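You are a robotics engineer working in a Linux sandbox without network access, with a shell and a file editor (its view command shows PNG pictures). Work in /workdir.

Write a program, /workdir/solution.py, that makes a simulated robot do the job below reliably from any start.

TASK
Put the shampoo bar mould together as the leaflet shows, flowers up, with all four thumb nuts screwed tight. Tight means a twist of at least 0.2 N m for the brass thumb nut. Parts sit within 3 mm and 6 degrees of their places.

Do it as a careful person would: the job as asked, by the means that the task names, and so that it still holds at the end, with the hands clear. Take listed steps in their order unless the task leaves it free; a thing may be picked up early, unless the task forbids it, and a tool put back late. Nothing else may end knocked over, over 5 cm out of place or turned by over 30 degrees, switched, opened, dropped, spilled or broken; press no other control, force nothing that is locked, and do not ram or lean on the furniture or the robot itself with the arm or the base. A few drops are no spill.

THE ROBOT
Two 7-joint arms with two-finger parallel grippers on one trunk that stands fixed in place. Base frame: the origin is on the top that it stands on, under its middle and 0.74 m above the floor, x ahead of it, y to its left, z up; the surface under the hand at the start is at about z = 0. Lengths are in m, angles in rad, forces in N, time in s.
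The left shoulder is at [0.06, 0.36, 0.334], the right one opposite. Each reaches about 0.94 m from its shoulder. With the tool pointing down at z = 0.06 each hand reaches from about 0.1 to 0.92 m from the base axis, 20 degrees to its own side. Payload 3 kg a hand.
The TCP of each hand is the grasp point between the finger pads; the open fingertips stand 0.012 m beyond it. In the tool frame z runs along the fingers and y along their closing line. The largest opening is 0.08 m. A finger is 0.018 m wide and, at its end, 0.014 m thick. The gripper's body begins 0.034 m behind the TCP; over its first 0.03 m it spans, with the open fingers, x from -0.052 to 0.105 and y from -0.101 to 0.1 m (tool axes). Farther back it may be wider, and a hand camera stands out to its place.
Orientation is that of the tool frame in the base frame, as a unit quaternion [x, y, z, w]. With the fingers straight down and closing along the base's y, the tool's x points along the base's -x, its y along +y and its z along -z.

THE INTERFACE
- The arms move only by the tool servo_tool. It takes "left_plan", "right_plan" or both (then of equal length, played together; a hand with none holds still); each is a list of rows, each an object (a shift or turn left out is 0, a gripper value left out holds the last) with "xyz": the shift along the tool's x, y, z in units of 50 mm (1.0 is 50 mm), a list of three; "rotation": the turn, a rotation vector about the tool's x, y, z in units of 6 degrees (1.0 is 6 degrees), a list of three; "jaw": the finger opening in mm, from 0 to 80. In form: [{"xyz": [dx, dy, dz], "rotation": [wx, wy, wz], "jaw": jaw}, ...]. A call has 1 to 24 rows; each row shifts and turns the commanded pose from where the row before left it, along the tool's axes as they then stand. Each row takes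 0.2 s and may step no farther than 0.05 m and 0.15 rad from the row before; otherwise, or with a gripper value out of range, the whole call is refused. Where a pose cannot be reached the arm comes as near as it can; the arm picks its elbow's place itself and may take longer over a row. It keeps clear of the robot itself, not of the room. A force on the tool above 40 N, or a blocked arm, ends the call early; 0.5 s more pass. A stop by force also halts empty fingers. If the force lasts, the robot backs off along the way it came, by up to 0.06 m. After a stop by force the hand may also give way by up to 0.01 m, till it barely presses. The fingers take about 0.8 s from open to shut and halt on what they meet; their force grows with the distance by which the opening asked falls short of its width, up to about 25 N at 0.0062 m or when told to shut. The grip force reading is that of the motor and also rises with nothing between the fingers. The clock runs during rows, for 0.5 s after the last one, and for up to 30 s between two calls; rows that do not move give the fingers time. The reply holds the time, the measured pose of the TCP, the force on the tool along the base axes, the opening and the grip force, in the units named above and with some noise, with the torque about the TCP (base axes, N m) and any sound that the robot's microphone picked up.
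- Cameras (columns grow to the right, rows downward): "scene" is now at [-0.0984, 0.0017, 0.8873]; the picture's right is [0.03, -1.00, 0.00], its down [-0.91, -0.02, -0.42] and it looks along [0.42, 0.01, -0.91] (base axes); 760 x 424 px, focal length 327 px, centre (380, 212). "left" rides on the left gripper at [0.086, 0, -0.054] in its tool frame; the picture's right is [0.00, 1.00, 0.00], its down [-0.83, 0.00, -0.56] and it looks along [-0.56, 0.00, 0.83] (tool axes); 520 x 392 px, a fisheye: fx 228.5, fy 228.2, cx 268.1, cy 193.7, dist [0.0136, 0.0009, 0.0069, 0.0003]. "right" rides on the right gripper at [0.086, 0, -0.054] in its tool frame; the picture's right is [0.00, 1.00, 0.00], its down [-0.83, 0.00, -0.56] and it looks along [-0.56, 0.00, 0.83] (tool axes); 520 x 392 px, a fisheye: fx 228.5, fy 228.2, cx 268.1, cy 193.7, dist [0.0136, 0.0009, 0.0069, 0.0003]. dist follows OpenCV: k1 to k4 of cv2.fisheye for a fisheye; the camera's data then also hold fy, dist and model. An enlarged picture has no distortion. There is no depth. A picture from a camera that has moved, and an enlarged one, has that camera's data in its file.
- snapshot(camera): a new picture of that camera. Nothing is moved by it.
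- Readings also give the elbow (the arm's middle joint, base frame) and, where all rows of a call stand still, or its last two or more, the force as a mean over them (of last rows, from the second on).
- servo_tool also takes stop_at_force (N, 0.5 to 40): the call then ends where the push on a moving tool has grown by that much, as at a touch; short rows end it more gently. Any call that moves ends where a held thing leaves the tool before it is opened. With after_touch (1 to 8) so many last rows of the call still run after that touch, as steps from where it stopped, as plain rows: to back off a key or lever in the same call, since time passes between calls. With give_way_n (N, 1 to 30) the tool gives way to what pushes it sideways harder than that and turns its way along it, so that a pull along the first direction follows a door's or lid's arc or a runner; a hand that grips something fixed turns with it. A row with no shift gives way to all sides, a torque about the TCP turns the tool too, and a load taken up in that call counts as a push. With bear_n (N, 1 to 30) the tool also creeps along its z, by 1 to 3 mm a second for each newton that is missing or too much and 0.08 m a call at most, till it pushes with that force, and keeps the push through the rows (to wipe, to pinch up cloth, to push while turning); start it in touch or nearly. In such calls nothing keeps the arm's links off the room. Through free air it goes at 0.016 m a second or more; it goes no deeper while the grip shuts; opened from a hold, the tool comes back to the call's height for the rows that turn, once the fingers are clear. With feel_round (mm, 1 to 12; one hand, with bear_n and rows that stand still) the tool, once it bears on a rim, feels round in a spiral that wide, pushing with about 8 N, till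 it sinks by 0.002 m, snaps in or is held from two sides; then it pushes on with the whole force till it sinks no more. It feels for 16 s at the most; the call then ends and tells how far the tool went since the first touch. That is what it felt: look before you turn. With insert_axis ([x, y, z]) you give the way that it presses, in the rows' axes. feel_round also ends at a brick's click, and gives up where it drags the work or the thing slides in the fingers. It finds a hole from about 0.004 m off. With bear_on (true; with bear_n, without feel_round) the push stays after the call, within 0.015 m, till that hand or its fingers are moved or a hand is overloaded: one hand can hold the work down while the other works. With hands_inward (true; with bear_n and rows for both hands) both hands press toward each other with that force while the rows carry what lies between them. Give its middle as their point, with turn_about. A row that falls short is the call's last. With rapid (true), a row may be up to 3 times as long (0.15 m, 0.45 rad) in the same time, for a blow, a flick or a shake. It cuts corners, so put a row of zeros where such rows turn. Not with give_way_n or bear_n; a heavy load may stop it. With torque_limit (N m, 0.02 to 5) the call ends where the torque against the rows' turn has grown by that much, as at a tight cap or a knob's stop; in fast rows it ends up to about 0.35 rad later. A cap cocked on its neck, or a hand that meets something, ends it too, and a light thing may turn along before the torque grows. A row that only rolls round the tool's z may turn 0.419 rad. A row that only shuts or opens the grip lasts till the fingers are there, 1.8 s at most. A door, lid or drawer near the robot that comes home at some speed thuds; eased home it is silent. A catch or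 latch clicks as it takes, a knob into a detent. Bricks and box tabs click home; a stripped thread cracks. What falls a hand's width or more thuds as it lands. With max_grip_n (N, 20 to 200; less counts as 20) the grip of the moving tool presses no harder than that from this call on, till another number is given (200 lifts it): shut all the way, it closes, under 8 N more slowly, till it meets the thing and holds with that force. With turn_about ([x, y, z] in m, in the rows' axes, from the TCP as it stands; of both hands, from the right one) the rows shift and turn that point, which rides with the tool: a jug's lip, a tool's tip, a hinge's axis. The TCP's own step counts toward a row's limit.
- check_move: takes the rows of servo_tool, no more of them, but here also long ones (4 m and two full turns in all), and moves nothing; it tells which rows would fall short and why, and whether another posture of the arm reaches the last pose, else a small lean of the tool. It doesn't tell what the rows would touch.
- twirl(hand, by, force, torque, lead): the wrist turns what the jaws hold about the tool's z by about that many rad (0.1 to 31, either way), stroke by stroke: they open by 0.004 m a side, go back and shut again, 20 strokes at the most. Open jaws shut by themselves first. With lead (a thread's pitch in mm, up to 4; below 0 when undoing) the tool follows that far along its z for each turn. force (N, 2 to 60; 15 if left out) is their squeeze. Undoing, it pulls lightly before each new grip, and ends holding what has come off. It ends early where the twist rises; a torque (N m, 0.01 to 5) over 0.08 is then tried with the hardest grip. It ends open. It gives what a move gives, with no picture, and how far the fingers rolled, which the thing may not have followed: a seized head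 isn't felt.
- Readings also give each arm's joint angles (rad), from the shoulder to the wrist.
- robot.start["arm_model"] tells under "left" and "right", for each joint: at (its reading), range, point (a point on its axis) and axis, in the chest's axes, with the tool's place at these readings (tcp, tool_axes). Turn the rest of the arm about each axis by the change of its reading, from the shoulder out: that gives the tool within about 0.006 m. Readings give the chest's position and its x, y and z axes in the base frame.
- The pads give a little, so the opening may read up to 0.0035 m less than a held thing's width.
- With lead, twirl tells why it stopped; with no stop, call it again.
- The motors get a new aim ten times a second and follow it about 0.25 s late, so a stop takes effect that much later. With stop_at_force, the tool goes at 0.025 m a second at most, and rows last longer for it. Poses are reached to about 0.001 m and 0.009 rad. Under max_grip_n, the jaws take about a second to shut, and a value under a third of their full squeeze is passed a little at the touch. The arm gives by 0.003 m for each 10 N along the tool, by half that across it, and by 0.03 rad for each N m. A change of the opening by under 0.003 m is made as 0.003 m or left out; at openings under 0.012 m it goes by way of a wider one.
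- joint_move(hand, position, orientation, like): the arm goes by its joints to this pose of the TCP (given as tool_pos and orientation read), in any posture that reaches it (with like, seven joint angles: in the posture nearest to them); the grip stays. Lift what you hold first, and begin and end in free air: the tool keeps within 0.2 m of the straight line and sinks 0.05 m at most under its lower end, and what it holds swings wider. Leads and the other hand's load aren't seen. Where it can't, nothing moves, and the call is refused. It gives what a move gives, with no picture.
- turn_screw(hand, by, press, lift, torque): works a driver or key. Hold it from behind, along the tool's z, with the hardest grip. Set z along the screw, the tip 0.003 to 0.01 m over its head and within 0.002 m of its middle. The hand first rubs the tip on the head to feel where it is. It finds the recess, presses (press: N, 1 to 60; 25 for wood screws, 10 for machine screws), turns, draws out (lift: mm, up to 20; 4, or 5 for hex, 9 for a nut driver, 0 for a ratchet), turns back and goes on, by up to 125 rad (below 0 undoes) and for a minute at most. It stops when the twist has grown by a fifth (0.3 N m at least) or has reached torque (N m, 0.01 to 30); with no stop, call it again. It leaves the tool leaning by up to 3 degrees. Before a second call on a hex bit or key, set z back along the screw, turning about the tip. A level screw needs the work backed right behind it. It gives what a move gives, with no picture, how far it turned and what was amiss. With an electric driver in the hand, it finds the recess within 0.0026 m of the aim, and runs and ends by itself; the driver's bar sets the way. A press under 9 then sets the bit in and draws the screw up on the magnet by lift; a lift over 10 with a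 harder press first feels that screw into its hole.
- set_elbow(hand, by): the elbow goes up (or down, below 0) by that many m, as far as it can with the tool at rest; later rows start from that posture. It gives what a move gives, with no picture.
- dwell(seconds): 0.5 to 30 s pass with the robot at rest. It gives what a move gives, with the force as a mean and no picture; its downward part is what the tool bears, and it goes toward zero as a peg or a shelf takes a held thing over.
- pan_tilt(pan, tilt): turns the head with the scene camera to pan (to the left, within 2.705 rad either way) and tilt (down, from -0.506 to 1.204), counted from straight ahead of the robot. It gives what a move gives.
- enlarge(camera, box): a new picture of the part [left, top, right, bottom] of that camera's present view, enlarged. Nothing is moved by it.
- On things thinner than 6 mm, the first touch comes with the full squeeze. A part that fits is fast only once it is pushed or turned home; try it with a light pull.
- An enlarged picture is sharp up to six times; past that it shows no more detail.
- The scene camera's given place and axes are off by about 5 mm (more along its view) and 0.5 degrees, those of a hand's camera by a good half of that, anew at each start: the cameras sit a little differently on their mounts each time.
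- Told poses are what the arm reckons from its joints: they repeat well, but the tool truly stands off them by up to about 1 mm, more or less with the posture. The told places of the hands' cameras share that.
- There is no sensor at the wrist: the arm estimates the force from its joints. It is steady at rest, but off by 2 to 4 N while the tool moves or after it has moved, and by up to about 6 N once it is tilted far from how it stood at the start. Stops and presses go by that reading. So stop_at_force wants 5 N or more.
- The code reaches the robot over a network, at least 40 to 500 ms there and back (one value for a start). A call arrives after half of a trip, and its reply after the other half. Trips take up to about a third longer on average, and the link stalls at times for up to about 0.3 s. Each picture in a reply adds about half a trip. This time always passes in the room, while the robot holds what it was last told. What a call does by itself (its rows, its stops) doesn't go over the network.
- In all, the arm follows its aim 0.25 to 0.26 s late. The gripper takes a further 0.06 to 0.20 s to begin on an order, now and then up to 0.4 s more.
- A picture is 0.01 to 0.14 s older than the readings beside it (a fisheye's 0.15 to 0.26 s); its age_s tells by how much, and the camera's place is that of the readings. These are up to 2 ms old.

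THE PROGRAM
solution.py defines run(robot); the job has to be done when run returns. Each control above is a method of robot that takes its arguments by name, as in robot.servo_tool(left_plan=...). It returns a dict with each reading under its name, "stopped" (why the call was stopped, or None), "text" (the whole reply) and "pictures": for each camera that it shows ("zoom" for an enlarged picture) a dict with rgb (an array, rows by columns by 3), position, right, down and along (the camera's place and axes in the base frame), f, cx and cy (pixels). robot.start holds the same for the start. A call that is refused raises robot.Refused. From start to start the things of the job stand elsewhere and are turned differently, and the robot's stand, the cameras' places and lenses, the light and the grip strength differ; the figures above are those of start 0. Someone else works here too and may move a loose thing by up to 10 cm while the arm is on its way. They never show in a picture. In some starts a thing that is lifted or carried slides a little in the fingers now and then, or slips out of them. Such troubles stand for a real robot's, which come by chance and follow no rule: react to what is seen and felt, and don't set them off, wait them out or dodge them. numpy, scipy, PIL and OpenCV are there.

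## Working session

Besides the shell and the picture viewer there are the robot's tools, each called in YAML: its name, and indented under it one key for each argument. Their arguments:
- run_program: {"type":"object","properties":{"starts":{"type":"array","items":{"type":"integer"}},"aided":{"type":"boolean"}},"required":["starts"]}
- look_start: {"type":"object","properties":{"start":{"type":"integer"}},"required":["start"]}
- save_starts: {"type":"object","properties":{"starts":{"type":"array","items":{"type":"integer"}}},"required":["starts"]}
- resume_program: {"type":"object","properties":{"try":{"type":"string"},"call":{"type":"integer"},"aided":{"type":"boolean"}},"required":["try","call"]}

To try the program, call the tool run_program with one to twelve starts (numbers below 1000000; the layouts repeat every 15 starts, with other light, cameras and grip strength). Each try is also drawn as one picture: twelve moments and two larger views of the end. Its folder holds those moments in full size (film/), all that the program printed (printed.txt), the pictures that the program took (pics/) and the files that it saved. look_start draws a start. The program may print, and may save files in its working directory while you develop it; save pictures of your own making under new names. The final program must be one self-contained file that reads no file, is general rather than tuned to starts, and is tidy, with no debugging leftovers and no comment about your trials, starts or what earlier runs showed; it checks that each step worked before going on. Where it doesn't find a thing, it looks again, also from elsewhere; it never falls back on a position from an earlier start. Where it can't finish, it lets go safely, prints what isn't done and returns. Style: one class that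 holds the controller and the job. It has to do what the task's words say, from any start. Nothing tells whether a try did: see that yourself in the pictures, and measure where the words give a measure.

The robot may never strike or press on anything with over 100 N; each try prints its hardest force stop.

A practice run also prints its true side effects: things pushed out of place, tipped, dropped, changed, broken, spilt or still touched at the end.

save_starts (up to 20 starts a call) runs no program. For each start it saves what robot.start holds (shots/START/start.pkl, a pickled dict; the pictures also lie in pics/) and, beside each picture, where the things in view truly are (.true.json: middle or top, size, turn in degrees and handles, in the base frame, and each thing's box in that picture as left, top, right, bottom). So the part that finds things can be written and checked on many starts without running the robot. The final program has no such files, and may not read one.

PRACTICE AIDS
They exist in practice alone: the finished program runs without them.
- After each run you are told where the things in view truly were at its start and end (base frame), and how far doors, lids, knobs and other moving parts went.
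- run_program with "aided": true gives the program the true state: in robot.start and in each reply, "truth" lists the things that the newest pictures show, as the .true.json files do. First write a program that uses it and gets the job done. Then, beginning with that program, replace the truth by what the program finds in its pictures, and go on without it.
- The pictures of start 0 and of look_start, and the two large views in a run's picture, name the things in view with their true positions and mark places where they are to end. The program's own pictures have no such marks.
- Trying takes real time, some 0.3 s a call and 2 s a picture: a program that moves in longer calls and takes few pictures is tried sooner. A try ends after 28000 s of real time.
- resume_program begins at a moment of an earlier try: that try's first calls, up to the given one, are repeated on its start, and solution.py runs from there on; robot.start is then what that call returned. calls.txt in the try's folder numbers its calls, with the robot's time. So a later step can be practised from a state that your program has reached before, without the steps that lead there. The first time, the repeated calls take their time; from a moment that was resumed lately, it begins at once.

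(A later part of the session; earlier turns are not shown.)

```bash
cd /workdir && cat src/e_arm.py && sed -n 1,420p src/m_job.py
```

```text
# ---------------------------------------------------------------- the arms

HANDS = ("left", "right")
DOWNWARD = np.diag([-1.0, 1.0, -1.0, 1.0])
FINGERTIP = 12 * MM
WIDE_OPEN = 80 * MM
REST = np.array([0.9, -0.2, -0.88, 1.5, 0, 1.85, 0])
JOINT_MARGIN = np.array([0.1, 0.1, 1.8, 0.02, 1.6, 0.1, 0.15])
HEAD_POST = blocks([(-27, 27, -27, 27, 0, 450), (-48, 48, -48, 48, 0, 20)])
PEDESTAL = blocks([(-150, 70, -92, 92, 0, 25), (-110, 55, -58, 58, 25, 145),
                   (-48, 48, -48, 48, 145, 300)])
PALM = blocks([(-20, 20, -92, 92, -110, -34), (-19, 19, -102, 102, -115, -42),
               (-53, -30, -17, 17, -86, -47), (76, 113, -17, 17, -85, -47),
               (30, 90, -8, 8, -100, -68), (-25, 25, -92, 92, -155, -115),
               (-42, 42, -42, 42, -280, -95)])


def other(hand):
    return HANDS[1 - HANDS.index(hand)]


@functools.cache
def fingers(opening):
    """The two fingers in the tool frame."""
    inner = opening / 2 / MM
    return blocks([(-wide, wide, side * inner, side * (inner + thick), low, high)
                   for wide, thick, low, high in ((9, 14, -4, 12), (10, 19, -12, -4),
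                                                  (10.5, 27, -34, -12)) for side in (-1, 1)])


def hand_boxes(opening):
    """The fingers, and the gripper's body with a margin round it."""
    return joined([fingers(opening), placed(PALM, np.eye(4), 4 * MM)])


def jaw_row(opening):
    return {"jaw": float(min(opening, WIDE_OPEN) / MM)}


def still_rows(count):
    return [{"xyz": [0, 0, 0]} for _ in range(count)]


def roll_rows(count, angle):
    return [{"rotation": [0, 0, angle / (6 * DEG)]} for _ in range(count)]


def pose_of(axes, position):
    pose = frame(position)
    pose[:3, :3] = Rotation.from_matrix(np.array(axes).T).as_matrix()
    return pose


def camera_pose(picture):
    return pose_of([picture["right"], picture["down"], picture["along"]], picture["position"])


def make_arm(start, hand):
    """An arm's joints and its camera's told mount, from what the robot says at the start."""
    model, chest = start["arm_model"][hand], pose_of(start["chest axes"], start["chest position"])
    tool = chest @ pose_of(model["tool_axes"], model["tcp"])
    points, limits = apply(chest, model["point"]), np.array(model["range"]).T
    side, lens = np.sign(points[1, 1]), make_lens(start["pictures"][hand])
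    told = shifted(tool, np.array(start[hand + "_tool_pos"]) - tool[:3, 3])
    return Record(side=side, zero=np.array(model["at"]), points=points, tool=tool,
                  axes=unit(np.array(model["axis"]) @ chest[:3, :3].T),
                  low=limits[0] + JOINT_MARGIN, high=limits[1] - JOINT_MARGIN,
                  pedestal=placed(PEDESTAL, frame(points[1] * [1, 1, 0])),
                  aim=told, lens=lens, camera=inverse(told) @ lens.pose, mount=np.eye(4))


def forward(arm, angles):
    """The tool's pose and each joint's point and axis at these joint angles."""
    turns = Rotation.from_rotvec(arm.axes * (angles - arm.zero)[:, None]).as_matrix()
    turn, shift, points, axes = np.eye(3), np.zeros(3), [], []
    for point, axis, step in zip(arm.points, arm.axes, turns):
        points.append(turn @ point + shift)
        axes.append(turn @ axis)
        turn = turn @ step
        shift = points[-1] - turn @ point
    pose = np.eye(4)
    pose[:3, :3], pose[:3, 3] = turn, shift
    return pose @ arm.tool, np.array(points), np.array(axes)


def posture(arm, tool, sideways=False):
    """Joint angles that reach the pose with the elbow up, or None. Sideways, the forearm may twist far."""
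    wrist = apply(tool, [0, 0, -0.2]) - arm.points[1]
    bearing = np.arctan2(wrist[1], wrist[0])
    middle = (arm.low[6] + arm.high[6]) / 2
    roll = middle + wrap(arm.side * (heading(tool @ DOWNWARD) - bearing) - middle)
    angles = np.array([-arm.side * bearing, 0.3, 0, 2.2, 0, 0.65, roll])
    for _ in range(16):
        pose, points, axes = forward(arm, angles)
        miss = np.r_[tool[:3, 3] - pose[:3, 3], 0.3 * turn_between(pose, tool)]
        if np.linalg.norm(miss) < 2e-4:
            within = np.maximum(arm.low - angles, angles - arm.high) < sideways * np.eye(7)[4]
            return angles if angles[3] > 0.7 and within.all() else None
        rates = np.vstack([np.cross(axes, pose[:3, 3] - points).T, 0.3 * axes.T])
        step = rates.T @ np.linalg.solve(rates @ rates.T + 1e-4 * np.eye(6), miss)
        angles = angles + step * min(1, 0.5 / np.abs(step).max())
    return None


def limbs(arm, angles):
    """Boxes for the shoulder, the upper arm, the elbow, the forearm and the wrist."""
    _, points, axes = forward(arm, angles)
    boxes = []
    for first, last, hinge, reach, wide in ((1, 3, 1, 0, 0.115), (1, 3, 1, 1, 0.05),
                                            (3, 5, 3, 0, 0.11), (3, 5, 5, 1, 0.05),
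                                            (5, 6, 5, 1, 0.045)):
        span = points[last] - points[first]
        thin = unit(np.cross(span, axes[hinge]))
        sides = np.column_stack([unit(span), np.cross(thin, unit(span)), thin])
        boxes.append(np.r_[points[first] + reach * span / 2,
                           reach * np.linalg.norm(span) / 2 + 0.045, wide, 0.045, sides.ravel()])
    return np.array(boxes)


def keep_out(arm):
    """The round space at an arm's foot that the robot doesn't let the other hand into."""
    return joined(placed(blocks([(-104, 104, -28, 28, 0, 200)]), frame(arm.points[1] * [1, 1, 0], turn * DEG))
                  for turn in range(0, 180, 30))


def parked_boxes(arm, margin):
    """An arm at rest, with a margin round its limbs. Its shoulder is turned out of the way."""
    return joined([arm.pedestal, placed(limbs(arm, REST), np.eye(4), margin)])


@functools.cache
def grips(kind):
    """Ways to hold a part from above, the plainest first. A grip's pose is the tool's in the part."""
    length, width, height = SHAPES[kind].size / MM
    levels = [1.3] if height < 6 else [2.5, 5.0, 7.5] if height < 20 else [height - 18, height - 12, height - 8]
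    rolls = (0, -6, 6, -9, 9) if width < 6 else (0, -9, 9) if 15 < width < 30 else (0,)
    if "nut" in kind:
        offsets, turns, pitches = (0,), range(0, 360, 15), (0, -15, 15, -25, 25, -35, 35, -45, 45)
    else:
        spans = (0, 14, 27, 42, length / 2 - 24, length / 2 - 8, length / 2)
        offsets = sorted({side * span for span in spans for side in (-1, 1)})
        turns, pitches = (0, 180), (0, -12, 12, -24, 24)
    found = []
    for offset, level, turn, pitch, roll in itertools.product(offsets, levels, turns, pitches, rolls):
        tip = np.array([offset, 0, level + 9 * abs(np.sin(pitch * DEG))]) * MM
        pose = frame(tip, turn * DEG, pitch * DEG) @ DOWNWARD @ frame([0, 0, -FINGERTIP])
        found.append(Record(pose=pose, roll=roll * DEG, offset=offset * MM, pitch=pitch * DEG,
                            cost=abs(offset) / 20 + 1.5 * levels.index(level) + abs(pitch) / 6 + abs(roll) / 4))
    return sorted(found, key=lambda grip: grip.cost)


# ---------------------------------------------------------------- the controller and the job

TRAVEL_HEIGHT = 0.21
MIDDLE = np.array([0.33, 0, 0.3])
LOOKOUTS = [
    Record(at=(0.27, 0, 0.25), yaw=-180, xs=[(20, 400)], ys=[(-300, 30), (-30, 300)]),
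    Record(at=(0.42, 0.37, 0.365), yaw=-100, xs=[(0, 330), (290, 600)], ys=[(-100, 280), (240, 560)]),
]
MEETING = (0.42, 0, 0.32)
BACKED_OFF = frame([0, 0, -0.12])
PLAY = 7 * MM
HOVER = 0.06
NEAR = 0.025
TIPPED = 8 * DEG
DITHERS = [np.array([0.8 * along * MM, 0.5 * across * MM, 0, 1.5 * across * DEG, 0, 0])
           for along, across in ((0, 0), (0.6, 0.5), (-0.6, -0.5), (-1, 1), (1, -1), (0, 0.25), (0, -0.25),
                                 (-0.6, 0.75), (0.6, -0.75))]
THREAD_PITCH = 1 * MM
ROLL_STEP = 0.415
NUT_OPENING = 34 * MM
SLACK = 0.8 * MM
TIGHT = 0.24
ATTEMPTS = 6


def in_hand(kind, hand, grip, lay):
    """A part in the fingers, with its pose in the tool frame and the pose that it lay in before."""
    return Record(kind=kind, hand=hand, pose=inverse(grip), gripped=inverse(grip), lay=lay, troubles=0)


class MouldAssembler:
    """Moves the arms, keeps track of the parts and does the leaflet's steps in their order.

    A step that goes wrong raises RuntimeError; the hand then withdraws, the bench is surveyed
    anew and the step is planned again from what is seen.
    """

    def __init__(self, robot):
        self.robot, self.reading = robot, robot.start
        self.arms = {hand: make_arm(robot.start, hand) for hand in HANDS}
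        self.body = {other(hand): joined([HEAD_POST, keep_out(arm), parked_boxes(arm, 0.022)])
                     for hand, arm in self.arms.items()}
        self.head_error = np.eye(4)
        self.working = None
        self.held = None
        self.room = None
        self.base = None
        self.holders = joined([])
        self.loose = []
        self.fitted = 0
        self.refused = []
        self.stalls = self.twisted = 0

    # ------------------------------------------------------------ moving

    def call(self, control, **arguments):
        try:
            reply = getattr(self.robot, control)(**arguments)
        except self.robot.Refused as refusal:
            self.reading = self.robot.dwell(seconds=0.5)
            for hand in HANDS:
                self.arms[hand].aim = self.tool(hand)
            raise RuntimeError(f"{control} was refused: {refusal}") from refusal
        if "left_tool_pos" in reply:
            self.reading = reply
        return reply

    def tool(self, hand):
        turn = Rotation.from_quat(self.reading[hand + "_orientation"]).as_matrix()
        return pose_of(turn.T, self.reading[hand + "_tool_pos"])

    def opening(self, hand):
        return self.reading[hand + "_grip_width"]

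    def angles(self, hand):
        return np.array(self.reading[hand + "_joint angles"])

    def servo(self, hand, rows, **options):
        """Play some rows. Tells whether nothing stopped them and none fell short."""
        reply = self.call("servo_tool", **{hand + "_plan": rows}, **options)
        return not reply["stopped"] and "out of reach" not in reply["text"]

    def slide(self, hand, target, step=0.04, rest=0, jaw=None, **options):
        """Move in a straight line, then stand for some rows. Tells whether the hand got there.

        The rows count from the pose last commanded, so that the servo's errors don't add up.
        """
        arm = self.arms[hand]
        start, move = arm.aim, inverse(arm.aim) @ target
        shift, turn = move[:3, 3], Rotation.from_matrix(move[:3, :3]).as_rotvec()
        count = min(int(max(np.linalg.norm(shift) / step, np.linalg.norm(turn) / 0.12)) + 1, 24 - rest)
        rows = [{"xyz": (Rotation.from_rotvec(-turn * index / count).apply(shift)
                         / count / 0.05).tolist(), "rotation": (turn / count / (6 * DEG)).tolist()}
                for index in range(count)] + still_rows(rest)
        if jaw is not None:
            rows[0].update(jaw_row(jaw))
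        free = self.servo(hand, rows, **options)
        if not free:
            done = (inverse(start) @ self.tool(hand))[:3, 3] @ shift / (shift @ shift + 1e-6)
            target = nudged(start, done * np.r_[shift, turn], start[:3, :3], start[:3, 3])
        arrived = apart(self.tool(hand), target, 0.08) < 6 * MM
        arm.aim = target if arrived else self.tool(hand)
        return arrived and free

    def reach(self, hand, target, **options):
        """Slide to a pose that has to be reached."""
        if not self.slide(hand, target, **options):
            self.refused.append((hand, target))
            raise RuntimeError("the hand was held up on its way")

    def overhead(self, hand, tool):
        """A pose at travelling height over this one, moved clear of the robot if need be, or None."""
        arm = self.arms[hand]
        rise = max(TRAVEL_HEIGHT - tool[2, 3], 0) * UP
        ways = unit(np.array([tool[:3, 3] - arm.points[1], MIDDLE - tool[:3, 3], -tool[:3, 2]]) * [1, 1, 0])
        for aside in [0 * UP] + [length * way for length in (0.03, 0.06, 0.1, 0.14) for way in ways]:
            pose = shifted(tool, rise + aside)
            angles = posture(arm, pose)
            if angles is not None and min(
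                    gap(joined([placed(PALM, pose), limbs(arm, angles)]), self.body[hand]),
                    gap(placed(PALM, pose), arm.pedestal)) > 5 * MM:
                return pose
        return None

    def set_joints(self, hand, angles):
        arm = self.arms[hand]
        pose = forward(arm, angles)[0]
        reply = self.call("joint_move", hand=hand, position=pose[:3, 3].tolist(),
                          orientation=Rotation.from_matrix(pose[:3, :3]).as_quat().tolist(),
                          like=angles.tolist())
        arm.aim = self.tool(hand) if reply["stopped"] else pose
        if reply["stopped"]:
            raise RuntimeError("the arm was held up on its way")

    def swing(self, hand, end):
        """Go by the joints through free air, by way of the bench's middle where that is clearer."""
        arm, obstacles = self.arms[hand], self.obstacles(hand)
        load = joined([PALM, fingers(self.opening(hand)), self.held_boxes(hand, np.eye(4))])
        start, middle = self.angles(hand), posture(arm, frame(MIDDLE, -arm.side * 50 * DEG) @ DOWNWARD)
        middle[6] = (start[6] + end[6]) / 2

        def room(route):
            return min(gap(placed(load, forward(arm, angles)[0]), obstacles)
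                       for first, last in zip([start] + route, route)
                       for angles in np.linspace(first, last, 10)[1:-1])

        for angles in max([[end], [middle, end]], key=room):
            self.set_joints(hand, angles)

    def rise(self, hand):
        aim = self.arms[hand].aim
        if aim[2, 3] < TRAVEL_HEIGHT - 0.02:
            above = self.overhead(hand, aim)
            self.reach(hand, shifted(aim, 0.08 * UP) if above is None else above, step=0.045)

    def park(self, hand):
        arm = self.arms[hand]
        rest = forward(arm, REST)[0]
        if apart(self.tool(hand), rest, 0.05) > 0.02:
            self.rise(hand)
            try:
                self.swing(hand, REST)
            except RuntimeError:
                self.slide(hand, shifted(arm.aim, 0.1 * unit((rest - arm.aim)[:3, 3])))
                self.swing(hand, REST)

    def travel(self, hand, target):
        """Bring the hand over the target at travelling height, with the other arm out of the way."""
        above = self.overhead(hand, target)
        if above is None:
            raise RuntimeError("a pose is out of reach")
        self.park(other(hand))
        self.working = hand
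        self.rise(hand)
        try:
            self.swing(hand, posture(self.arms[hand], above))
        except RuntimeError:
            self.refused.append((hand, target))
            raise

    # ------------------------------------------------------------ what is where

    def mould(self):
        """The base and what is fitted to it, as (shape, pose on the base)."""
        return [(SHAPES["base"], np.eye(4))] + [(SHAPES[seat.kind], seat.pose)
                                                for seat in SEATS[:self.fitted]]

    def mould_boxes(self):
        if self.base is None:
            return joined([])
        return joined(placed(form.boxes, self.base @ at) for form, at in self.mould())

    def loose_boxes(self, without=None):
        return joined(boxes_of(part) for part in self.loose if part is not without)

    def things(self, without=None):
        return joined([self.mould_boxes(), self.loose_boxes(without)])

    def supports(self, kind, without=None):
        """What a part may lie on. The holders count once the dividers have left them."""
        vacant = fallen(kind) or not any("divider" in seat.kind for seat in SEATS[self.fitted:])
        return joined([self.room.bench, self.things(without)] + ([self.holders] if vacant else []))

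    def carries(self, hand):
        return self.held is not None and self.held.hand == hand

    def held_boxes(self, hand, tool):
        return placed(boxes_of(self.held), tool) if self.carries(hand) else joined([])

    def obstacles(self, hand, without=None):
        """What stands in this hand's way once the other arm is parked; the bench is left out."""
        return joined([self.body[hand], self.holders, self.things(without)]
                      + ([self.room.fixtures] if self.room else []))

    def missing(self, kind):
        """How many parts of a kind are still needed and not known of."""
        known = self.loose + ([self.held] if self.held else [])
        return (sum(seat.kind == proper(kind) for seat in SEATS[self.fitted:])
                - sum(proper(part.kind) == proper(kind) for part in known))

    def proud(self, seat, pose):
        """How high a part at this pose stands over its seat, at its higher end."""
        ends = np.outer([-0.5, 0.5], SHAPES[seat.kind].size * [1, 0, 0])
        return apply(inverse(self.base @ seat.pose) @ pose, ends)[:, 2].max()

    # ------------------------------------------------------------ looking

    def enlarge(self, camera, lens, boxes):
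        pixels = project(lens, corners(boxes).reshape(-1, 3))
        low = np.clip(pixels.min(0), 0, lens.size - 40)
        high = np.clip(pixels.max(0), low + 40, lens.size)
        box = [int(value) for value in (*low, *high)]
        return make_view(self.call("enlarge", camera=camera, box=box)["pictures"]["zoom"])

    def look(self, hand, at=None):
        """A view from a hand's camera, enlarged round some boxes if they are given."""
        arm = self.arms[hand]
        if at is None:
            view = make_view(self.call("snapshot", camera=hand)["pictures"][hand])
        else:
            view = self.enlarge(hand, changed(arm.lens, pose=self.tool(hand) @ arm.camera), at)
        view.tool = self.tool(hand)
        view.tool[:3, :3] = view.pose[:3, :3] @ arm.camera[:3, :3].T
        view.pose = view.tool @ arm.camera @ arm.mount
        view.screens = placed(joined([fingers(self.opening(hand)), PALM[:2]]), view.tool, MM)
        return view

    def head_sight(self):
        """The whole bench as the head sees it, with the arms out of the way."""
        for hand in sorted(HANDS, key=lambda hand: hand != self.working):
            self.park(hand)
        lens = make_lens(self.call("snapshot", camera="scene")["pictures"]["scene"])
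        views = [self.enlarge("scene", lens, blocks([(*x, *y, 0, 0)]))
                 for x in ((-20, 330), (290, 640)) for y in ((-560, 70), (30, 660))]
        return make_sight([changed(view, pose=inverse(self.head_error) @ view.pose) for view in views])

    def hand_sight(self, hand, lookout):
        """A stretch of the bench as a hand sees it. Lookouts are mirrored for the right hand."""
        side = self.arms[hand].side
        self.travel(hand, frame(lookout.at * np.array([1, side, 1]), side * lookout.yaw * DEG) @ DOWNWARD)
        self.servo(hand, [jaw_row(WIDE_OPEN)])
        return make_sight([self.look(hand, blocks([(*x, *side * np.array(y), 0, 0)]))
                           for x in lookout.xs for y in lookout.ys])

    def find_base(self, sight):
        """Look for the base where it was last seen, then anywhere, turned as little as may be."""
        def near(pose):
            return fit(sight.views, self.mould(), on_mat(pose), spread(5, 0.4, 0.2, 2))

        known = self.base is not None
        found = known and near(self.base)
        if not found or sureness(found) < 0.6:
            before = heading(self.base) if known else 0
            fits = [near(frame(pose[:3, 3], before + wrap(heading(pose) - before, np.pi)))
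                    for pose in likely_places(sight, "base", FLOORS[0], 4, joined([]))]
            found = max(fits, key=sureness, default=None)
        if not found or sureness(found) < 0.5:
            raise RuntimeError("the base isn't seen")
        self.base = found.pose

    def admit(self, part):
        """Count a part among the loose ones if one is missing and nothing else is in its place."""
        overlap = min(SHAPES[part.kind].size[1] / 2 - 4 * MM, 5 * MM)
        wanted = self.missing(part.kind) > 0 and gap(boxes_of(part), self.things()) > -overlap
        if wanted:
            self.loose.append(part)
        return wanted

    def look_alikes(self, kind, floor):
        """The known things that a search for a kind of part at this height could take for one."""
        alike = [boxes_of(part) for part in self.loose if PAINT[part.kind] == PAINT[kind]]
        alike += [placed(SHAPES[seat.kind].boxes, self.base @ seat.pose) for seat in SEATS[:self.fitted]
                  if PAINT[seat.kind] == PAINT[kind]]
        if floor == FLOORS[0] and PAINT[kind] != "brass":
            alike.append(self.mould_boxes())
        if PAINT[kind] == "pale":
            alike += [self.room.leaflet] + [placed(parked_boxes(arm, 0), np.eye(4), 0.015)
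                                            for arm in self.arms.values()]
        return joined(alike)

    def find_part(self, sight, kind, floor):
        """Look for one more part of a kind at about this height. Tells whether one was found."""
        form, supports = SHAPES[kind], self.supports(kind)
        for place in likely_places(sight, kind, floor, 12, self.look_alikes(kind, floor)):
            starts = [pose for pose in resting_poses(form, place, supports)
                      if floor == FLOORS[0] or raised(pose)]
            found = starts and fit_resting(sight.views, form, starts, 5, [self.things()])
            if (found and sureness(found) > 0.58 and paint_share(sight, kind, found.pose) > 0.5
                    and self.admit(Record(kind=kind, pose=found.pose))):
                return True
        return False

    def find_parts(self, sight, kinds):
        """Search the bench for the missing parts, and then the tops of the things on it."""
        for floor, kind in itertools.product(FLOORS, kinds):
            for _ in range(self.missing(kind)):
                if not self.find_part(sight, kind, floor):
                    break

    def survey(self, sight, tipped_kinds=()):
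        """Find the base and the loose parts anew; the hands look for what the head doesn't see."""
        self.find_base(sight)
        remembered = [part for part in self.loose if not raised(part.pose)]
        self.loose = [part for part in self.loose if raised(part.pose)]
        self.find_parts(sight, KINDS)
        for part in remembered:
            self.admit(part)
        self.find_parts(sight, tipped_kinds)
        for lookout, hand in itertools.product(LOOKOUTS, HANDS[::-1]):
            if any(self.missing(kind) for kind in KINDS) and not self.carries(hand):
                self.find_parts(self.hand_sight(hand, lookout), [*KINDS, *tipped_kinds])

    def calibrate(self, hand):
        """Learn how the hand's camera sits on its mount from views of the base at several turns."""
        arm, views = self.arms[hand], []
        arm.mount = np.eye(4)
        offset = (self.base[:3, 3] - arm.points[1]) * [1, 1, 0]
        place = arm.points[1] * [1, 1, 0] + unit(offset) * max(np.linalg.norm(offset), 0.34)
        for turn in (-130, -40, 50):
            yaw = np.arctan2(offset[1], offset[0]) + arm.side * turn * DEG
            self.travel(hand, frame(place + TRAVEL_HEIGHT * UP, yaw) @ DOWNWARD)
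            views.append(self.look(hand, placed(SHAPES["base"].boxes, self.base, 0.025)))
        rough = fit(views, self.mould(), self.base, spread(10, 0.5, 0.2, 2))
        found = fit_mount(views, self.mould(), on_mat(rough.pose))
        if found.agreement < 0.7 or found.support < 0.5:
            raise RuntimeError("the base isn't seen as it should be")
        arm.mount, self.base = found.mount, found.pose

    def measure_base(self, hand, view, doubt):
        """Correct the base's pose. It may have been turned, and may tip over the mat's edge."""
        def near(start, *doubts):
            return fit([view], self.mould(), start, spread(*doubts),
                       [self.loose_boxes(), self.held_boxes(hand, view.tool)], rough=doubts[0] > 1)

        found = near(on_mat(self.base), doubt, 0.5, 0.1, doubt / 4)
        if found.support < 0.65:
            found = first_good([found, near(self.base, 2, 0.5, 0.5, 1), near(self.base, 8, 0.5, 0.5, 6)], 0.04)
        if found.support < 0.5:
            raise RuntimeError("the base isn't where it was")
        self.base = found.pose

    def measure_loose(self, view, part, across, steady=False):
        """Correct the pose of a part that lies about. Tells whether it was seen there."""
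        form, screens = SHAPES[part.kind], [self.things(part), self.holders]
        starts = [part.pose] + resting_poses(form, part.pose, self.supports(part.kind, part))
        found = fit_resting([view], form, distinct(form, starts), across, screens, steady)
        seen = sureness(found) > (0.3 if "nut" in part.kind else 0.45)
        if seen:
            part.pose = found.pose
        return seen

    def lies_otherwise(self, view, part):
        """Tells whether a close view shows a part's double in its place, and if so notes that."""
        double = double_of(part.kind)
        if not double or tilt_of(part.pose) > TIPPED:
            return False
        own, rival = (fit_resting([view], SHAPES[kind], [pose], 4, [self.things(part), self.holders])
                      for kind, pose in ((part.kind, part.pose), (double, part.pose @ frame(yaw=np.pi))))
        if rival.support < 0.6 or likeness(view, double, rival) < likeness(view, part.kind, own) + 0.03:
            return False
        part.kind, part.pose = double, rival.pose
        return True

    def measure_held(self, view):
        """Find how the part sits in the fingers: as gripped, unless it slid. Tells if it was seen."""
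        held, width = self.held, SHAPES[self.held.kind].size[1]
        form = changed(SHAPES[held.kind], middle=apply(inverse(held.gripped), FINGERTIP / 2 * UP))
        along = 1 * MM if width < 6 * MM else 2.5 * MM
        fits = [fit([view], [(form, np.eye(4))], view.tool @ held.gripped,
                    np.array([along, 0.4 * MM, give * MM, 0.4 * DEG, give * DEG, 0.4 * DEG]),
                    [self.mould_boxes()], view.tool[:3, :3])
                for give in (0.5 if width < 15 * MM else 1.5, 4, 8)]
        found = first_good(fits, 0.08)
        if found.support < 0.4:
            return False
        held.pose = inverse(view.tool) @ found.pose
        if found is not fits[0]:
            held.gripped = held.pose
        return True

    def measure_seated(self, hand, seat, doubt):
        """The pose of the part in a seat, which its guides hold in place but for its height."""
        view = self.look(hand)
        self.measure_base(hand, view, doubt)
        others = joined(placed(form.boxes, self.base @ at) for form, at in self.mould()
                        if at is not seat.pose)
        start = self.base @ shifted(seat.pose, seat.proud / 2.5 * UP)
        found = fit([view], [(SHAPES[seat.kind], np.eye(4))], start, spread(0.4, 3, 1, 0.3), [others])
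        if found.support < 0.4:
            raise RuntimeError(f"the {seat.kind} isn't seen in its place")
        return found.pose

    # ------------------------------------------------------------ planning

    def hand_room(self, tool, opening, obstacles):
        """The least distance between the hand and the obstacles; below 0 if it meets the bench."""
        boxes = joined([placed(fingers(opening), tool), placed(PALM, tool, 1.5 * MM)])
        return gap(boxes, obstacles, 0.008) if gap(boxes, self.room.bench, 0.002) > 0.5 * MM else -1.0

    def was_refused(self, hand, tool):
```

```bash
cd /workdir && sed -n 420,960p src/m_job.py
```

```text
    def was_refused(self, hand, tool):
        return any(hand == tried and np.abs(tool - pose)[:3, :3].max() < 0.15
                   and np.abs(tool - pose)[:2, 3].max() < 0.012 + 0.06 * np.abs(tool[:2, 2]).max()
                   for tried, pose in self.refused)

    def approach(self, hand, tool, way, kind, obstacles):
        """How the hand can come to a pose and leave it along a way, and at what cost, or None."""
        arm, width = self.arms[hand], SHAPES[kind].size[1]
        openings = [max(width + 2 * play * MM, 12 * MM) for play in (2.5, 4.5, 7)]
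        near = joined([obstacles, arm.pedestal])
        if self.hand_room(tool, openings[0], near) < 0.7 * MM:
            return None
        hover = shifted(tool, HOVER * way)
        postures = [posture(arm, tool)]
        above = None if postures[0] is None else self.overhead(hand, hover)
        if above is None:
            return None
        postures += [posture(arm, hover), posture(arm, above)]
        if postures[1] is None:
            return None
        room, opening = max((min(self.hand_room(tool, opening, near), (opening - width) / 2), opening)
                            for opening in openings)
        elbow_room = min(gap(joined([limbs(arm, angles), placed(PALM[-2:], pose)]), obstacles, 0.04)
                         for angles, pose in zip(postures, (tool, hover, above)))
        if min(elbow_room, self.hand_room(shifted(tool, 0.02 * way), opening, near),
               self.hand_room(hover, opening + 8 * MM, near),
               self.hand_room(above, opening, near)) < 0.7 * MM:
            return None
        _, _, swivel, bend, twist, _, _ = postures[0]
        strain = abs(swivel) + abs(twist) + 2 * max(bend - 2.85, 1.1 - bend, 0)
        return Record(tool=tool, way=way, opening=opening, hover=hover,
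                      cost=0.6 * (7 - room / MM) + 0.12 * (40 - elbow_room / MM) + strain)

    def pick_up(self, hand, part, grip, obstacles):
        pinch = apply(part.pose, grip.pose[:3, 3])
        gripping = part.pose @ grip.pose
        tool = nudged(gripping, np.r_[0, 0, 0, grip.roll, 0, 0], gripping[:3, :3], pinch)
        return self.approach(hand, tool, UP if raised(part.pose) else -tool[:3, 2], part.kind, obstacles)

    def set_down(self, hand, kind, goal, hold, obstacles, drop=0.0):
        """The approach that brings a part to the goal, given the tool's pose in the part."""
        around = joined([obstacles, self.room.bench])
        for height in np.arange(0, drop + 0.1 * MM, 0.5 * MM):
            tool = shifted(goal @ hold, height * UP)
            if gap(placed(fingers(SHAPES[kind].size[1] + 5 * MM), tool), around, 2 * MM) > MM:
                found = self.approach(hand, tool, UP, kind, obstacles)
                return found and changed(found, height=height, cost=found.cost + height / MM / 3)
        return None

    def picks(self, part, ways, obstacles):
        """The hands and grips that can take the part, the plainest grip first."""
        if part is self.held:
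            yield Record(hand=part.hand, part=part, grip=Record(pose=inverse(part.pose), cost=0), cost=0)
            return
        for grip, hand in itertools.product(ways, HANDS):
            pick = self.pick_up(hand, part, grip, obstacles[hand])
            if pick and not self.was_refused(hand, pick.tool):
                yield Record(hand=hand, part=part, grip=grip, pick=pick,
                             cost=grip.cost + pick.cost + 1.5 * (hand != self.working))

    def plan(self, picks, goals, obstacles, drop=0.0):
        """The best of the picks for taking their part to one of the goal poses, or None."""
        best = None
        for start in picks:
            if best and start.grip.cost >= min(best.cost, best.grip.cost + 4):
                break
            for goal in goals:
                put = (not best or start.cost < best.cost) and self.set_down(
                    start.hand, start.part.kind, goal, start.grip.pose, obstacles[start.hand], drop)
                if (put and not self.was_refused(start.hand, put.tool)
                        and (not best or start.cost + put.cost < best.cost)):
                    best = changed(start, put=put, goal=goal, cost=start.cost + put.cost)
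        return best

    def plan_meeting(self, giver, kind, hold):
        """How the other hand can take a fallen part by its top from the hand that holds it, or None."""
        arm, upright, meetings = self.arms[giver], SHAPES[kind].upright, []
        own, far = (hand_boxes(SHAPES[name].size[1]) for name in (kind, proper(kind)))
        ways = [grip for grip in grips(proper(kind))
                if abs(grip.offset) < abs(hold[0, 3]) + 5 * MM and not grip.pitch and not grip.roll
                and gap(placed(own, hold), placed(far, upright @ grip.pose), 4 * MM) > 2.5 * MM]
        for turn in (0, 45, -45, 90, -90) if ways else ():
            give = frame(MEETING, roll=-arm.side * tilt_of(upright) / 2) @ frame(yaw=turn * DEG) @ DOWNWARD
            part, offered = give @ inverse(hold) @ upright, posture(arm, give, True)
            for grip in ways if offered is not None and arm.side * part[1, 2] < -0.65 else ():
                waiting, taking = (posture(self.arms[other(giver)], part @ grip.pose @ back, True)
                                   for back in (BACKED_OFF, np.eye(4)))
                if waiting is not None and taking is not None:
                    meetings.append(Record(offered=offered, waiting=waiting, grip=grip.pose,
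                                           cost=grip.cost + abs(offered[6]) + abs(waiting[6])))
        return min(meetings, key=lambda meeting: meeting.cost, default=None)

    def plan_fitting(self, part, seat, obstacles):
        """A move straight to the seat, or for a fallen part to the other hand.

        There is none for a tipped part or one that is better gripped anew.
        """
        if part is self.held and part.troubles > 1:
            return None
        if part is not self.held and tilt_of(part.pose) > TIPPED:
            return None
        nut = seat.kind == "thumb nut"
        goals = [self.base @ seat.pose @ frame(yaw=turn * DEG)
                 for turn in range(0, 360, 90 if nut else 180)]
        ways = [grip for grip in grips(part.kind)
                if abs(grip.offset) < 45 * MM and not ((nut or fallen(part.kind)) and (grip.pitch or grip.roll))]
        if fallen(part.kind):
            picks = sorted(self.picks(part, ways, obstacles), key=lambda pick: pick.cost)
            return next((changed(pick, cost=np.inf) for pick in picks
                         if self.plan_meeting(pick.hand, part.kind, pick.grip.pose)), None)
        return self.plan(self.picks(part, ways, obstacles), goals, obstacles, seat.drop)

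    def free_spots(self, kind, obstacles):
        """Poses on the mat where a part has room, the roomiest first."""
        mat, form = self.room.mat, SHAPES[kind]
        spots = []
        for x, y, turn in itertools.product(np.arange(-0.13, 0.14, 0.04), np.arange(-0.36, 0.37, 0.04),
                                            (0,) if "nut" in kind else (0, 45, 90, 135)):
            pose = frame([x, y, MAT * MM], turn * DEG)
            if np.all(np.abs(corners(placed(form.boxes, pose))[..., :2]) < mat.half - 5 * MM):
                room = gap(placed(form.boxes, mat.pose @ pose), obstacles, 0.06)
                if room > 0.02:
                    spots.append((0.05 * abs(y) - room, mat.pose @ pose))
        return [pose for _, pose in sorted(spots, key=lambda spot: spot[0])]

    def plan_staging(self, part, seat, obstacles):
        """A move that sets the part down on a free spot, from where it can be fitted.

        A nut that lies tipped may be set down tipped, as it settles by itself.
        """
        picks = sorted(itertools.islice(self.picks(part, grips(part.kind), obstacles), 48),
                       key=lambda pick: pick.cost)
        picks = picks[:8] + picks[8::4]
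        nut, leans = "nut" in part.kind, [np.eye(4)]
        lying, drop = (part.lay, 8 * MM) if part is self.held else (part.pose, 0)
        if nut and tilt_of(lying) > TIPPED:
            leans.append(grounded(SHAPES[part.kind], inverse(on_mat(lying)) @ lying))
        stands = [frame(yaw=turn * DEG) @ lean for lean in leans for turn in range(0, 360, 45 if nut else 180)]
        for spot in self.free_spots(part.kind, obstacles["left"])[:40] if picks else ():
            plan = self.plan(picks, [spot @ stand for stand in stands], obstacles, drop)
            if plan and (seat is None
                         or self.plan_fitting(Record(kind=part.kind, pose=on_mat(plan.goal)), seat, obstacles)):
                return plan
        return None

    def choose(self, seat):
        """The next move toward filling a seat, and whether it ends in that seat.

        Parts that lie on the mould or on other parts go first, from the top.
        """
        parts = sorted((part for part in self.loose if proper(part.kind) == seat.kind),
                       key=lambda part: -part.pose[2, 3])
        parts = [self.held] if self.held else parts[:1] if parts and raised(parts[0].pose) else parts
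        scenes = [(part, {hand: self.obstacles(hand, part) for hand in HANDS}) for part in parts]
        plans = list(filter(None, (self.plan_fitting(part, seat, around) for part, around in scenes)))
        if plans:
            return min(plans, key=lambda plan: plan.cost), True
        plan = next(filter(None, (self.plan_staging(part, seat, around) for part, around in scenes)), None)
        if not plan:
            self.refused = []
            raise RuntimeError(f"no {seat.kind} is found that can be taken")
        return plan, False

    def plan_turning(self, seat):
        """The hand that can sweep farthest round a nut, its first pose and how many steps it has."""
        centre, sweeps = self.nut_centre(seat), []
        for hand, arm in self.arms.items():
            obstacles, offset = self.obstacles(hand), centre - arm.points[1]
            middle = np.arctan2(offset[1], offset[0]) + arm.side * (arm.low[6] + arm.high[6]) / 2
            yaws = middle - ROLL_STEP * np.arange(-5, 6)
            ways = [None if self.was_refused(hand, tool) else self.approach(hand, tool, UP, seat.kind, obstacles)
                    for tool in (frame(centre, yaw) @ DOWNWARD for yaw in yaws)]
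            for _, run in itertools.groupby(zip(yaws, ways), key=lambda pair: pair[1] is None):
                run = [(yaw, way.cost) for yaw, way in run if way]
                if len(run) > 2:
                    cost = max(cost for _, cost in run) - 3 * len(run) + 1.5 * (hand != self.working)
                    sweeps.append(Record(hand=hand, yaw=run[0][0], steps=len(run) - 1, cost=cost))
        if not sweeps:
            self.refused = []
            raise RuntimeError("no hand has room to turn a thumb nut")
        return min(sweeps, key=lambda sweep: sweep.cost)

    # ------------------------------------------------------------ handling

    def holding(self, part):
        width = SHAPES[part.kind].size[1]
        return max(width - 4.5 * MM, 0.5 * MM) < self.opening(part.hand) < width + 2 * MM

    def check_grip(self):
        if not self.holding(self.held):
            raise RuntimeError(f"the {self.held.kind} isn't in the fingers")

    def close_in(self, plan):
        """Bring the open fingers near the part, looking until it stays where it is seen."""
        hand, part, pick = plan.hand, plan.part, plan.pick
        self.travel(hand, pick.hover)
        self.reach(hand, pick.hover, jaw=pick.opening + 8 * MM, rest=1)
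        for look in range(4):
            view = self.look(hand)
            if not self.measure_loose(view, part, 2 if look else 5, steady=look > 0):
                self.loose = [lying for lying in self.loose if lying is not part]
                raise RuntimeError(f"the {part.kind} isn't where it was")
            if self.lies_otherwise(view, part):
                return None
            for lying in () if look else self.loose:
                if lying is not part and gap(boxes_of(lying), boxes_of(part), 0.05) < 0.05:
                    self.measure_loose(view, lying, 3)
            pick = self.pick_up(hand, part, plan.grip, self.obstacles(hand, part))
            if not pick:
                return None
            near = shifted(pick.tool, NEAR * pick.way)
            if apart(near, self.arms[hand].aim, 0.05) < 2 * MM:
                return pick
            self.reach(hand, near, step=0.015, jaw=pick.opening, rest=1)
        raise RuntimeError(f"the {part.kind} doesn't stay in its place")

    def take(self, plan):
        """Grip the part and lift it. Tells whether the plan still held at a close look."""
        hand, part, pick = plan.hand, plan.part, self.close_in(plan)
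        if not pick:
            return False
        self.reach(hand, pick.tool, step=0.005, stop_at_force=8)
        self.loose = [lying for lying in self.loose if lying is not part]
        self.held = in_hand(part.kind, hand, plan.grip.pose, part.pose)
        self.servo(hand, [jaw_row(0)])
        self.check_grip()
        self.reach(hand, shifted(pick.tool, 0.015 * pick.way), step=0.005, stop_at_force=15)
        self.reach(hand, pick.hover)
        self.check_grip()
        return True

    def release(self, hand, opening):
        self.servo(hand, [jaw_row(opening)])
        self.held = None
        self.reach(hand, shifted(self.arms[hand].aim, HOVER * UP), step=0.025, rest=1)

    def stage(self, plan):
        """Set the held part down on the free spot that the plan names."""
        hand, kind = plan.hand, self.held.kind
        self.travel(hand, plan.put.hover)
        self.reach(hand, shifted(plan.put.tool, 0.04 * UP), rest=1)
        self.check_grip()
        self.measure_held(self.look(hand))
        tool = plan.goal @ inverse(self.held.pose)
        self.reach(hand, shifted(tool, 0.012 * UP), step=0.02)
        self.slide(hand, shifted(tool, -0.5 * MM * UP), step=0.004, stop_at_force=6)
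        self.loose.append(Record(kind=kind, pose=on_mat(plan.goal)))
        self.release(hand, plan.put.opening)

    def back_away(self, hand, opening):
        """Open the fingers, draw them straight back from the other hand and park the arm."""
        self.servo(hand, [jaw_row(opening)])
        self.slide(hand, self.arms[hand].aim @ BACKED_OFF, step=0.025)
        self.set_joints(hand, REST)

    def hand_over(self, plan):
        """Set a fallen part upright by passing it to the other hand."""
        giver, taker, kind = plan.hand, other(plan.hand), self.held.kind
        meeting = self.plan_meeting(giver, kind, plan.grip.pose)
        taken = in_hand(proper(kind), taker, meeting.grip, np.eye(4))
        self.rise(giver)
        self.swing(giver, meeting.offered)
        self.check_grip()
        if not self.measure_held(self.look(giver)):
            raise RuntimeError(f"the {kind} isn't seen in the hand")
        take = self.tool(giver) @ self.held.pose @ SHAPES[kind].upright @ meeting.grip
        try:
            self.set_joints(taker, meeting.waiting)
            self.reach(taker, take @ frame([0, 0, -0.045]), jaw=SHAPES[taken.kind].size[1] + 2 * PLAY, rest=2)
            self.reach(taker, take, step=0.004, stop_at_force=8)
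            self.servo(taker, [jaw_row(0)])
            if not self.holding(taken):
                raise RuntimeError(f"the other hand doesn't get hold of the {kind}")
            self.held, self.working = taken, taker
        finally:
            empty = other(self.held.hand)
            self.back_away(empty, self.opening(empty) + 2 * PLAY)
        self.check_grip()

    def measure_fitting(self, hand, doubt):
        self.check_grip()
        view = self.look(hand)
        self.measure_base(hand, view, doubt)
        if not self.measure_held(view):
            raise RuntimeError(f"the {self.held.kind} isn't seen in the hand")

    def line_up(self, hand, seat, goal):
        """Hold the part just over its guides, looking again until it needs no correction."""
        for look in range(4):
            put = self.set_down(hand, seat.kind, self.base @ goal, inverse(self.held.pose),
                                self.obstacles(hand), seat.drop)
            if not put:
                raise RuntimeError(f"the {seat.kind} can't be fitted as it is held")
            put.ready = shifted(put.tool, (seat.entry - put.height + 7 * MM) * UP)
            if look == 3 or look and apart(put.ready, self.arms[hand].aim, 0.1) < 2.5 * MM:
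                return put
            self.reach(hand, put.ready, rest=1)
            if apart(self.tool(hand), put.ready, 0) > 1.8 * MM:
                self.arms[hand].aim = self.tool(hand)
            self.measure_fitting(hand, 1)

    def left_to_go(self, hand, seat):
        """How much deeper the held part has to go before it may be let go."""
        self.measure_fitting(hand, 1)
        return self.proud(seat, self.tool(hand) @ self.held.pose) - seat.drop - 1.5 * MM

    def push_in(self, hand, seat, tool):
        """Lower the hand to a pose, once more and harder if the part stops just short of it."""
        for force in (8, 13):
            self.slide(hand, tool, step=0.002, stop_at_force=force)
            left = self.left_to_go(hand, seat)
            if not 0 < left < 2 * MM:
                break
        return left <= 0

    def steer_in(self, hand, seat):
        """Slide a nut from its rod's tip toward the middle under a light push, until it sinks."""
        for _ in range(3):
            miss = (self.base @ seat.pose - self.tool(hand) @ self.held.pose)[:3, 3] * [1, 1, 0]
            shift = (miss + 0.7 * MM * unit(miss)) @ self.tool(hand)[:3, :3]
            self.servo(hand, still_rows(2) + [{"xyz": (shift / 4 / 0.05).tolist()}] * 4 + still_rows(2),
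                       bear_n=8)
            self.arms[hand].aim = self.tool(hand)
            if self.left_to_go(hand, seat) <= 0:
                return True
        return False

    def lower(self, plan, seat):
        """Lower the held part until its guides have it, a hair aside each time that it is blocked."""
        hand, goal = plan.hand, inverse(self.base) @ plan.goal
        self.travel(hand, shifted(plan.put.tool, seat.entry * UP))
        self.measure_fitting(hand, 4)
        for dither in DITHERS:
            put = self.line_up(hand, seat, goal)
            start, end = (nudged(shifted(pose, -depth * UP), dither, plan.goal[:3, :3], pose[:3, 3])
                          for pose, depth in ((put.ready, 3 * MM), (put.tool, (put.height == 0) * MM)))
            self.reach(hand, start)
            if self.push_in(hand, seat, end) or seat.kind == "thumb nut" and self.steer_in(hand, seat):
                return put
            self.slide(hand, shifted(self.arms[hand].aim, (put.ready - self.tool(hand))[2, 3] * UP),
                       step=0.01)
        self.refused.append((hand, put.tool))
        self.held.troubles += 1
        raise RuntimeError(f"the {seat.kind} doesn't go in")

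    def press_home(self, hand, seat, put, force):
        """Press on a part with the shut fingers. Gives how high over its seat they felt it."""
        clear = self.arms[hand].aim
        self.servo(hand, [jaw_row(0)])
        self.slide(hand, shifted(put.tool, -put.height * UP), step=0.005, stop_at_force=force)
        tips = corners(placed(fingers(0), inverse(self.base @ seat.pose) @ self.tool(hand)))
        self.reach(hand, clear, jaw=put.opening, rest=2)
        return tips[..., 2].min() - SHAPES[seat.kind].size[2]

    def insert(self, plan, seat):
        """Fit the held part and let go; if it sticks on its way down, press it home."""
        hand, put = plan.hand, self.lower(plan, seat)
        self.release(hand, put.opening)
        pose = self.measure_seated(hand, seat, 1)
        height = self.proud(seat, pose)
        for force in (10, 20):
            if height > seat.proud:
                felt = self.press_home(hand, seat, put, force)
                pose = self.measure_seated(hand, seat, 1)
                height = np.clip(felt, self.proud(seat, pose) - 4 * MM, self.proud(seat, pose))
        if height > seat.proud + MM:
            self.loose.append(Record(kind=seat.kind, pose=pose))
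            raise RuntimeError(f"the {seat.kind} doesn't sit in its place")
        self.fitted += 1

    # ------------------------------------------------------------ turning the nuts

    def nut_centre(self, seat):
        """Where the hand holds a nut on its rod: with the fingertips just clear of the bar."""
        return apply(self.base @ seat.pose, (FINGERTIP + 3 * MM) * UP)

    def straddle(self, seat):
        """Bring the open fingers round a nut on its rod. Gives the sweep that they can make."""
        sweep = self.plan_turning(seat)
        hover = frame(self.nut_centre(seat) + 0.035 * UP, sweep.yaw) @ DOWNWARD
        self.travel(sweep.hand, hover)
        self.reach(sweep.hand, hover, jaw=NUT_OPENING, rest=1)
        self.centre_on(sweep, seat, 3)
        return sweep

    def centre_on(self, sweep, seat, doubt):
        """Look at a nut on its rod and centre the hand on it. Gives its height over its seat."""
        height = self.proud(seat, self.measure_seated(sweep.hand, seat, doubt))
        self.reach(sweep.hand, frame(self.nut_centre(seat), sweep.yaw) @ DOWNWARD, step=0.005,
                   stop_at_force=10)
        return height

    def stroke(self, hand, turning, returning):
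        """Play the rows that turn a nut, open the fingers and play the rows that lead back."""
        if not self.servo(hand, turning + [jaw_row(NUT_OPENING)] + returning):
            self.servo(hand, [jaw_row(NUT_OPENING)])
            self.arms[hand].aim = self.tool(hand)
            raise RuntimeError("the hand was held up at a thumb nut")

    def run_down(self, sweep, seat):
        """Spin a nut down its rod to just over the bar, pressing a little to make the thread bite."""
        for _ in range(80 // sweep.steps):
            steps = int((self.centre_on(sweep, seat, 1) - SLACK) / THREAD_PITCH * 2 * np.pi / ROLL_STEP)
            if steps < 6:
                return
            for done in range(0, min(steps, 4 * sweep.steps), sweep.steps):
                count = min(sweep.steps, steps - done)
                self.stroke(sweep.hand, [jaw_row(0), {"xyz": [0, 0, 0.025]}] + roll_rows(count, ROLL_STEP),
                            [{"xyz": [0, 0, -0.025]}] + roll_rows(count, -ROLL_STEP))
        raise RuntimeError("a thumb nut doesn't run down its rod")

    def twist(self, sweep):
        """Give a nut one slow stroke, and count it if the nut stalls at once with the twist asked for.

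        The twist is felt only roughly, so the stroke then goes on, till the fingers slip on the nut.
        """
        hand, start, step = sweep.hand, self.arms[sweep.hand].aim, ROLL_STEP / 2
        self.servo(hand, [jaw_row(0)])
        met = not self.servo(hand, roll_rows(2 * sweep.steps - 2, step), torque_limit=TIGHT)
        freely = wrap(heading(start) - heading(self.tool(hand)) - 2) + 2
        more = int(np.clip(round(2 * sweep.steps - freely / step), 1, 8))
        rolled = freely + more * step
        self.stalls = self.stalls + min(sweep.steps, 4) / 4 * (freely < 60 * DEG) if met else 0
        self.twisted += rolled
        count = int(rolled / ROLL_STEP) + 1
        self.stroke(hand, roll_rows(more, step), roll_rows(count, -rolled / count))
        self.arms[hand].aim = self.tool(hand)

    def tighten(self, sweep, seat):
        """Turn a nut on by two turns at least, until it lies on the bar and has stalled several times."""
        for _ in range(120 // sweep.steps + 2):
            self.twist(sweep)
            if self.centre_on(sweep, seat, 1) < 2 * SLACK and self.stalls >= 3 and self.twisted > 4 * np.pi:
                self.stalls = self.twisted = 0
                return
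        raise RuntimeError("a thumb nut doesn't get tight")

    def screw(self, seat, tight):
        sweep = self.straddle(seat)
        self.run_down(sweep, seat)
        if tight:
            self.tighten(sweep, seat)
        self.reach(sweep.hand, shifted(self.arms[sweep.hand].aim, HOVER * UP), step=0.025)

    # ------------------------------------------------------------ the job

    def set_up(self):
        """Find the room and the base, bring the three cameras to agree and find the parts."""
        self.call("pan_tilt", pan=0.0, tilt=1.15)
        self.head_error, self.base, self.loose = np.eye(4), None, []
        sight = self.head_sight()
        self.room = find_room(sight)
        self.find_base(sight)
        seen = fit(sight.views, self.mould(), self.base, spread(3, 6, 0.5, 0.5)).pose
        for hand in HANDS:
            self.calibrate(hand)
        self.head_error = seen @ inverse(self.base)
        sight = self.head_sight()
        self.room = find_room(sight)
        self.survey(sight)
        self.holders = joined(holder_boxes(part) for part in self.loose if "divider" in part.kind)

    def fill(self, seat):
        """Fit a part to the seat, moving it first if it can't be fitted from where or how it lies."""
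        for _ in range(9):
            plan, fits = self.choose(seat)
            if not self.held and not self.take(plan):
                continue
            if not fits:
                self.stage(plan)
            elif fallen(self.held.kind):
                self.hand_over(plan)
            else:
                self.insert(plan, seat)
                return
        raise RuntimeError(f"there is no room to grip the {seat.kind}")

    def recover(self):
        """Withdraw the hand and find out how things stand."""
        if self.held and self.holding(self.held):
            self.held.troubles += 1
        elif self.held or self.working and self.reading[self.working + "_grip_force"] > 5:
            self.held = None
            self.servo(self.working, [jaw_row(self.opening(self.working) + 6 * MM)])
        if self.room and self.holders.size:
            self.survey(self.head_sight(), ON_THEIR_SIDES)

    def persist(self, step):
        """Try a step until it works. Gives what went wrong last if it never does."""
        trouble = None
        for _ in range(ATTEMPTS):
            try:
                if trouble:
                    self.recover()
                step()
                return None
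            except RuntimeError as error:
                trouble = error
        return trouble

    def clear_away(self):
        """Set down what is still held and take both hands away."""
        if self.held:
            around = {hand: self.obstacles(hand) for hand in HANDS}
            plan = self.plan_staging(self.held, None, around)
            if plan:
                self.stage(plan)
        for hand in sorted(HANDS, key=lambda hand: hand != self.working):
            self.park(hand)

    def steps(self):
        """The leaflet's steps. A bar would tip if one nut pressed it before the other is down."""
        def fitting(seat):
            return f"fit a {seat.kind}", functools.partial(self.fill, seat)

        def screwing(seat, tight):
            return f"{'tighten' if tight else 'run down'} a thumb nut", functools.partial(self.screw, seat, tight)

        steps = [("find the parts", self.set_up)] + [fitting(seat) for seat in SEATS[:-4]]
        for first, second in (SEATS[-4:-2], SEATS[-2:]):
            steps += [fitting(first), screwing(first, False), fitting(second), screwing(second, True),
                      screwing(first, True)]
        return steps

    def work(self):
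        steps = self.steps()
        for index, (_, step) in enumerate(steps):
            trouble = self.persist(step)
            if trouble:
                print(f"Stopped, as {trouble}. Not done:", "; ".join(name for name, _ in steps[index:]))
                break
        trouble = self.persist(self.clear_away)
        if trouble:
            print(f"The hands aren't clear, as {trouble}.")


def run(robot):
    MouldAssembler(robot).work()
```

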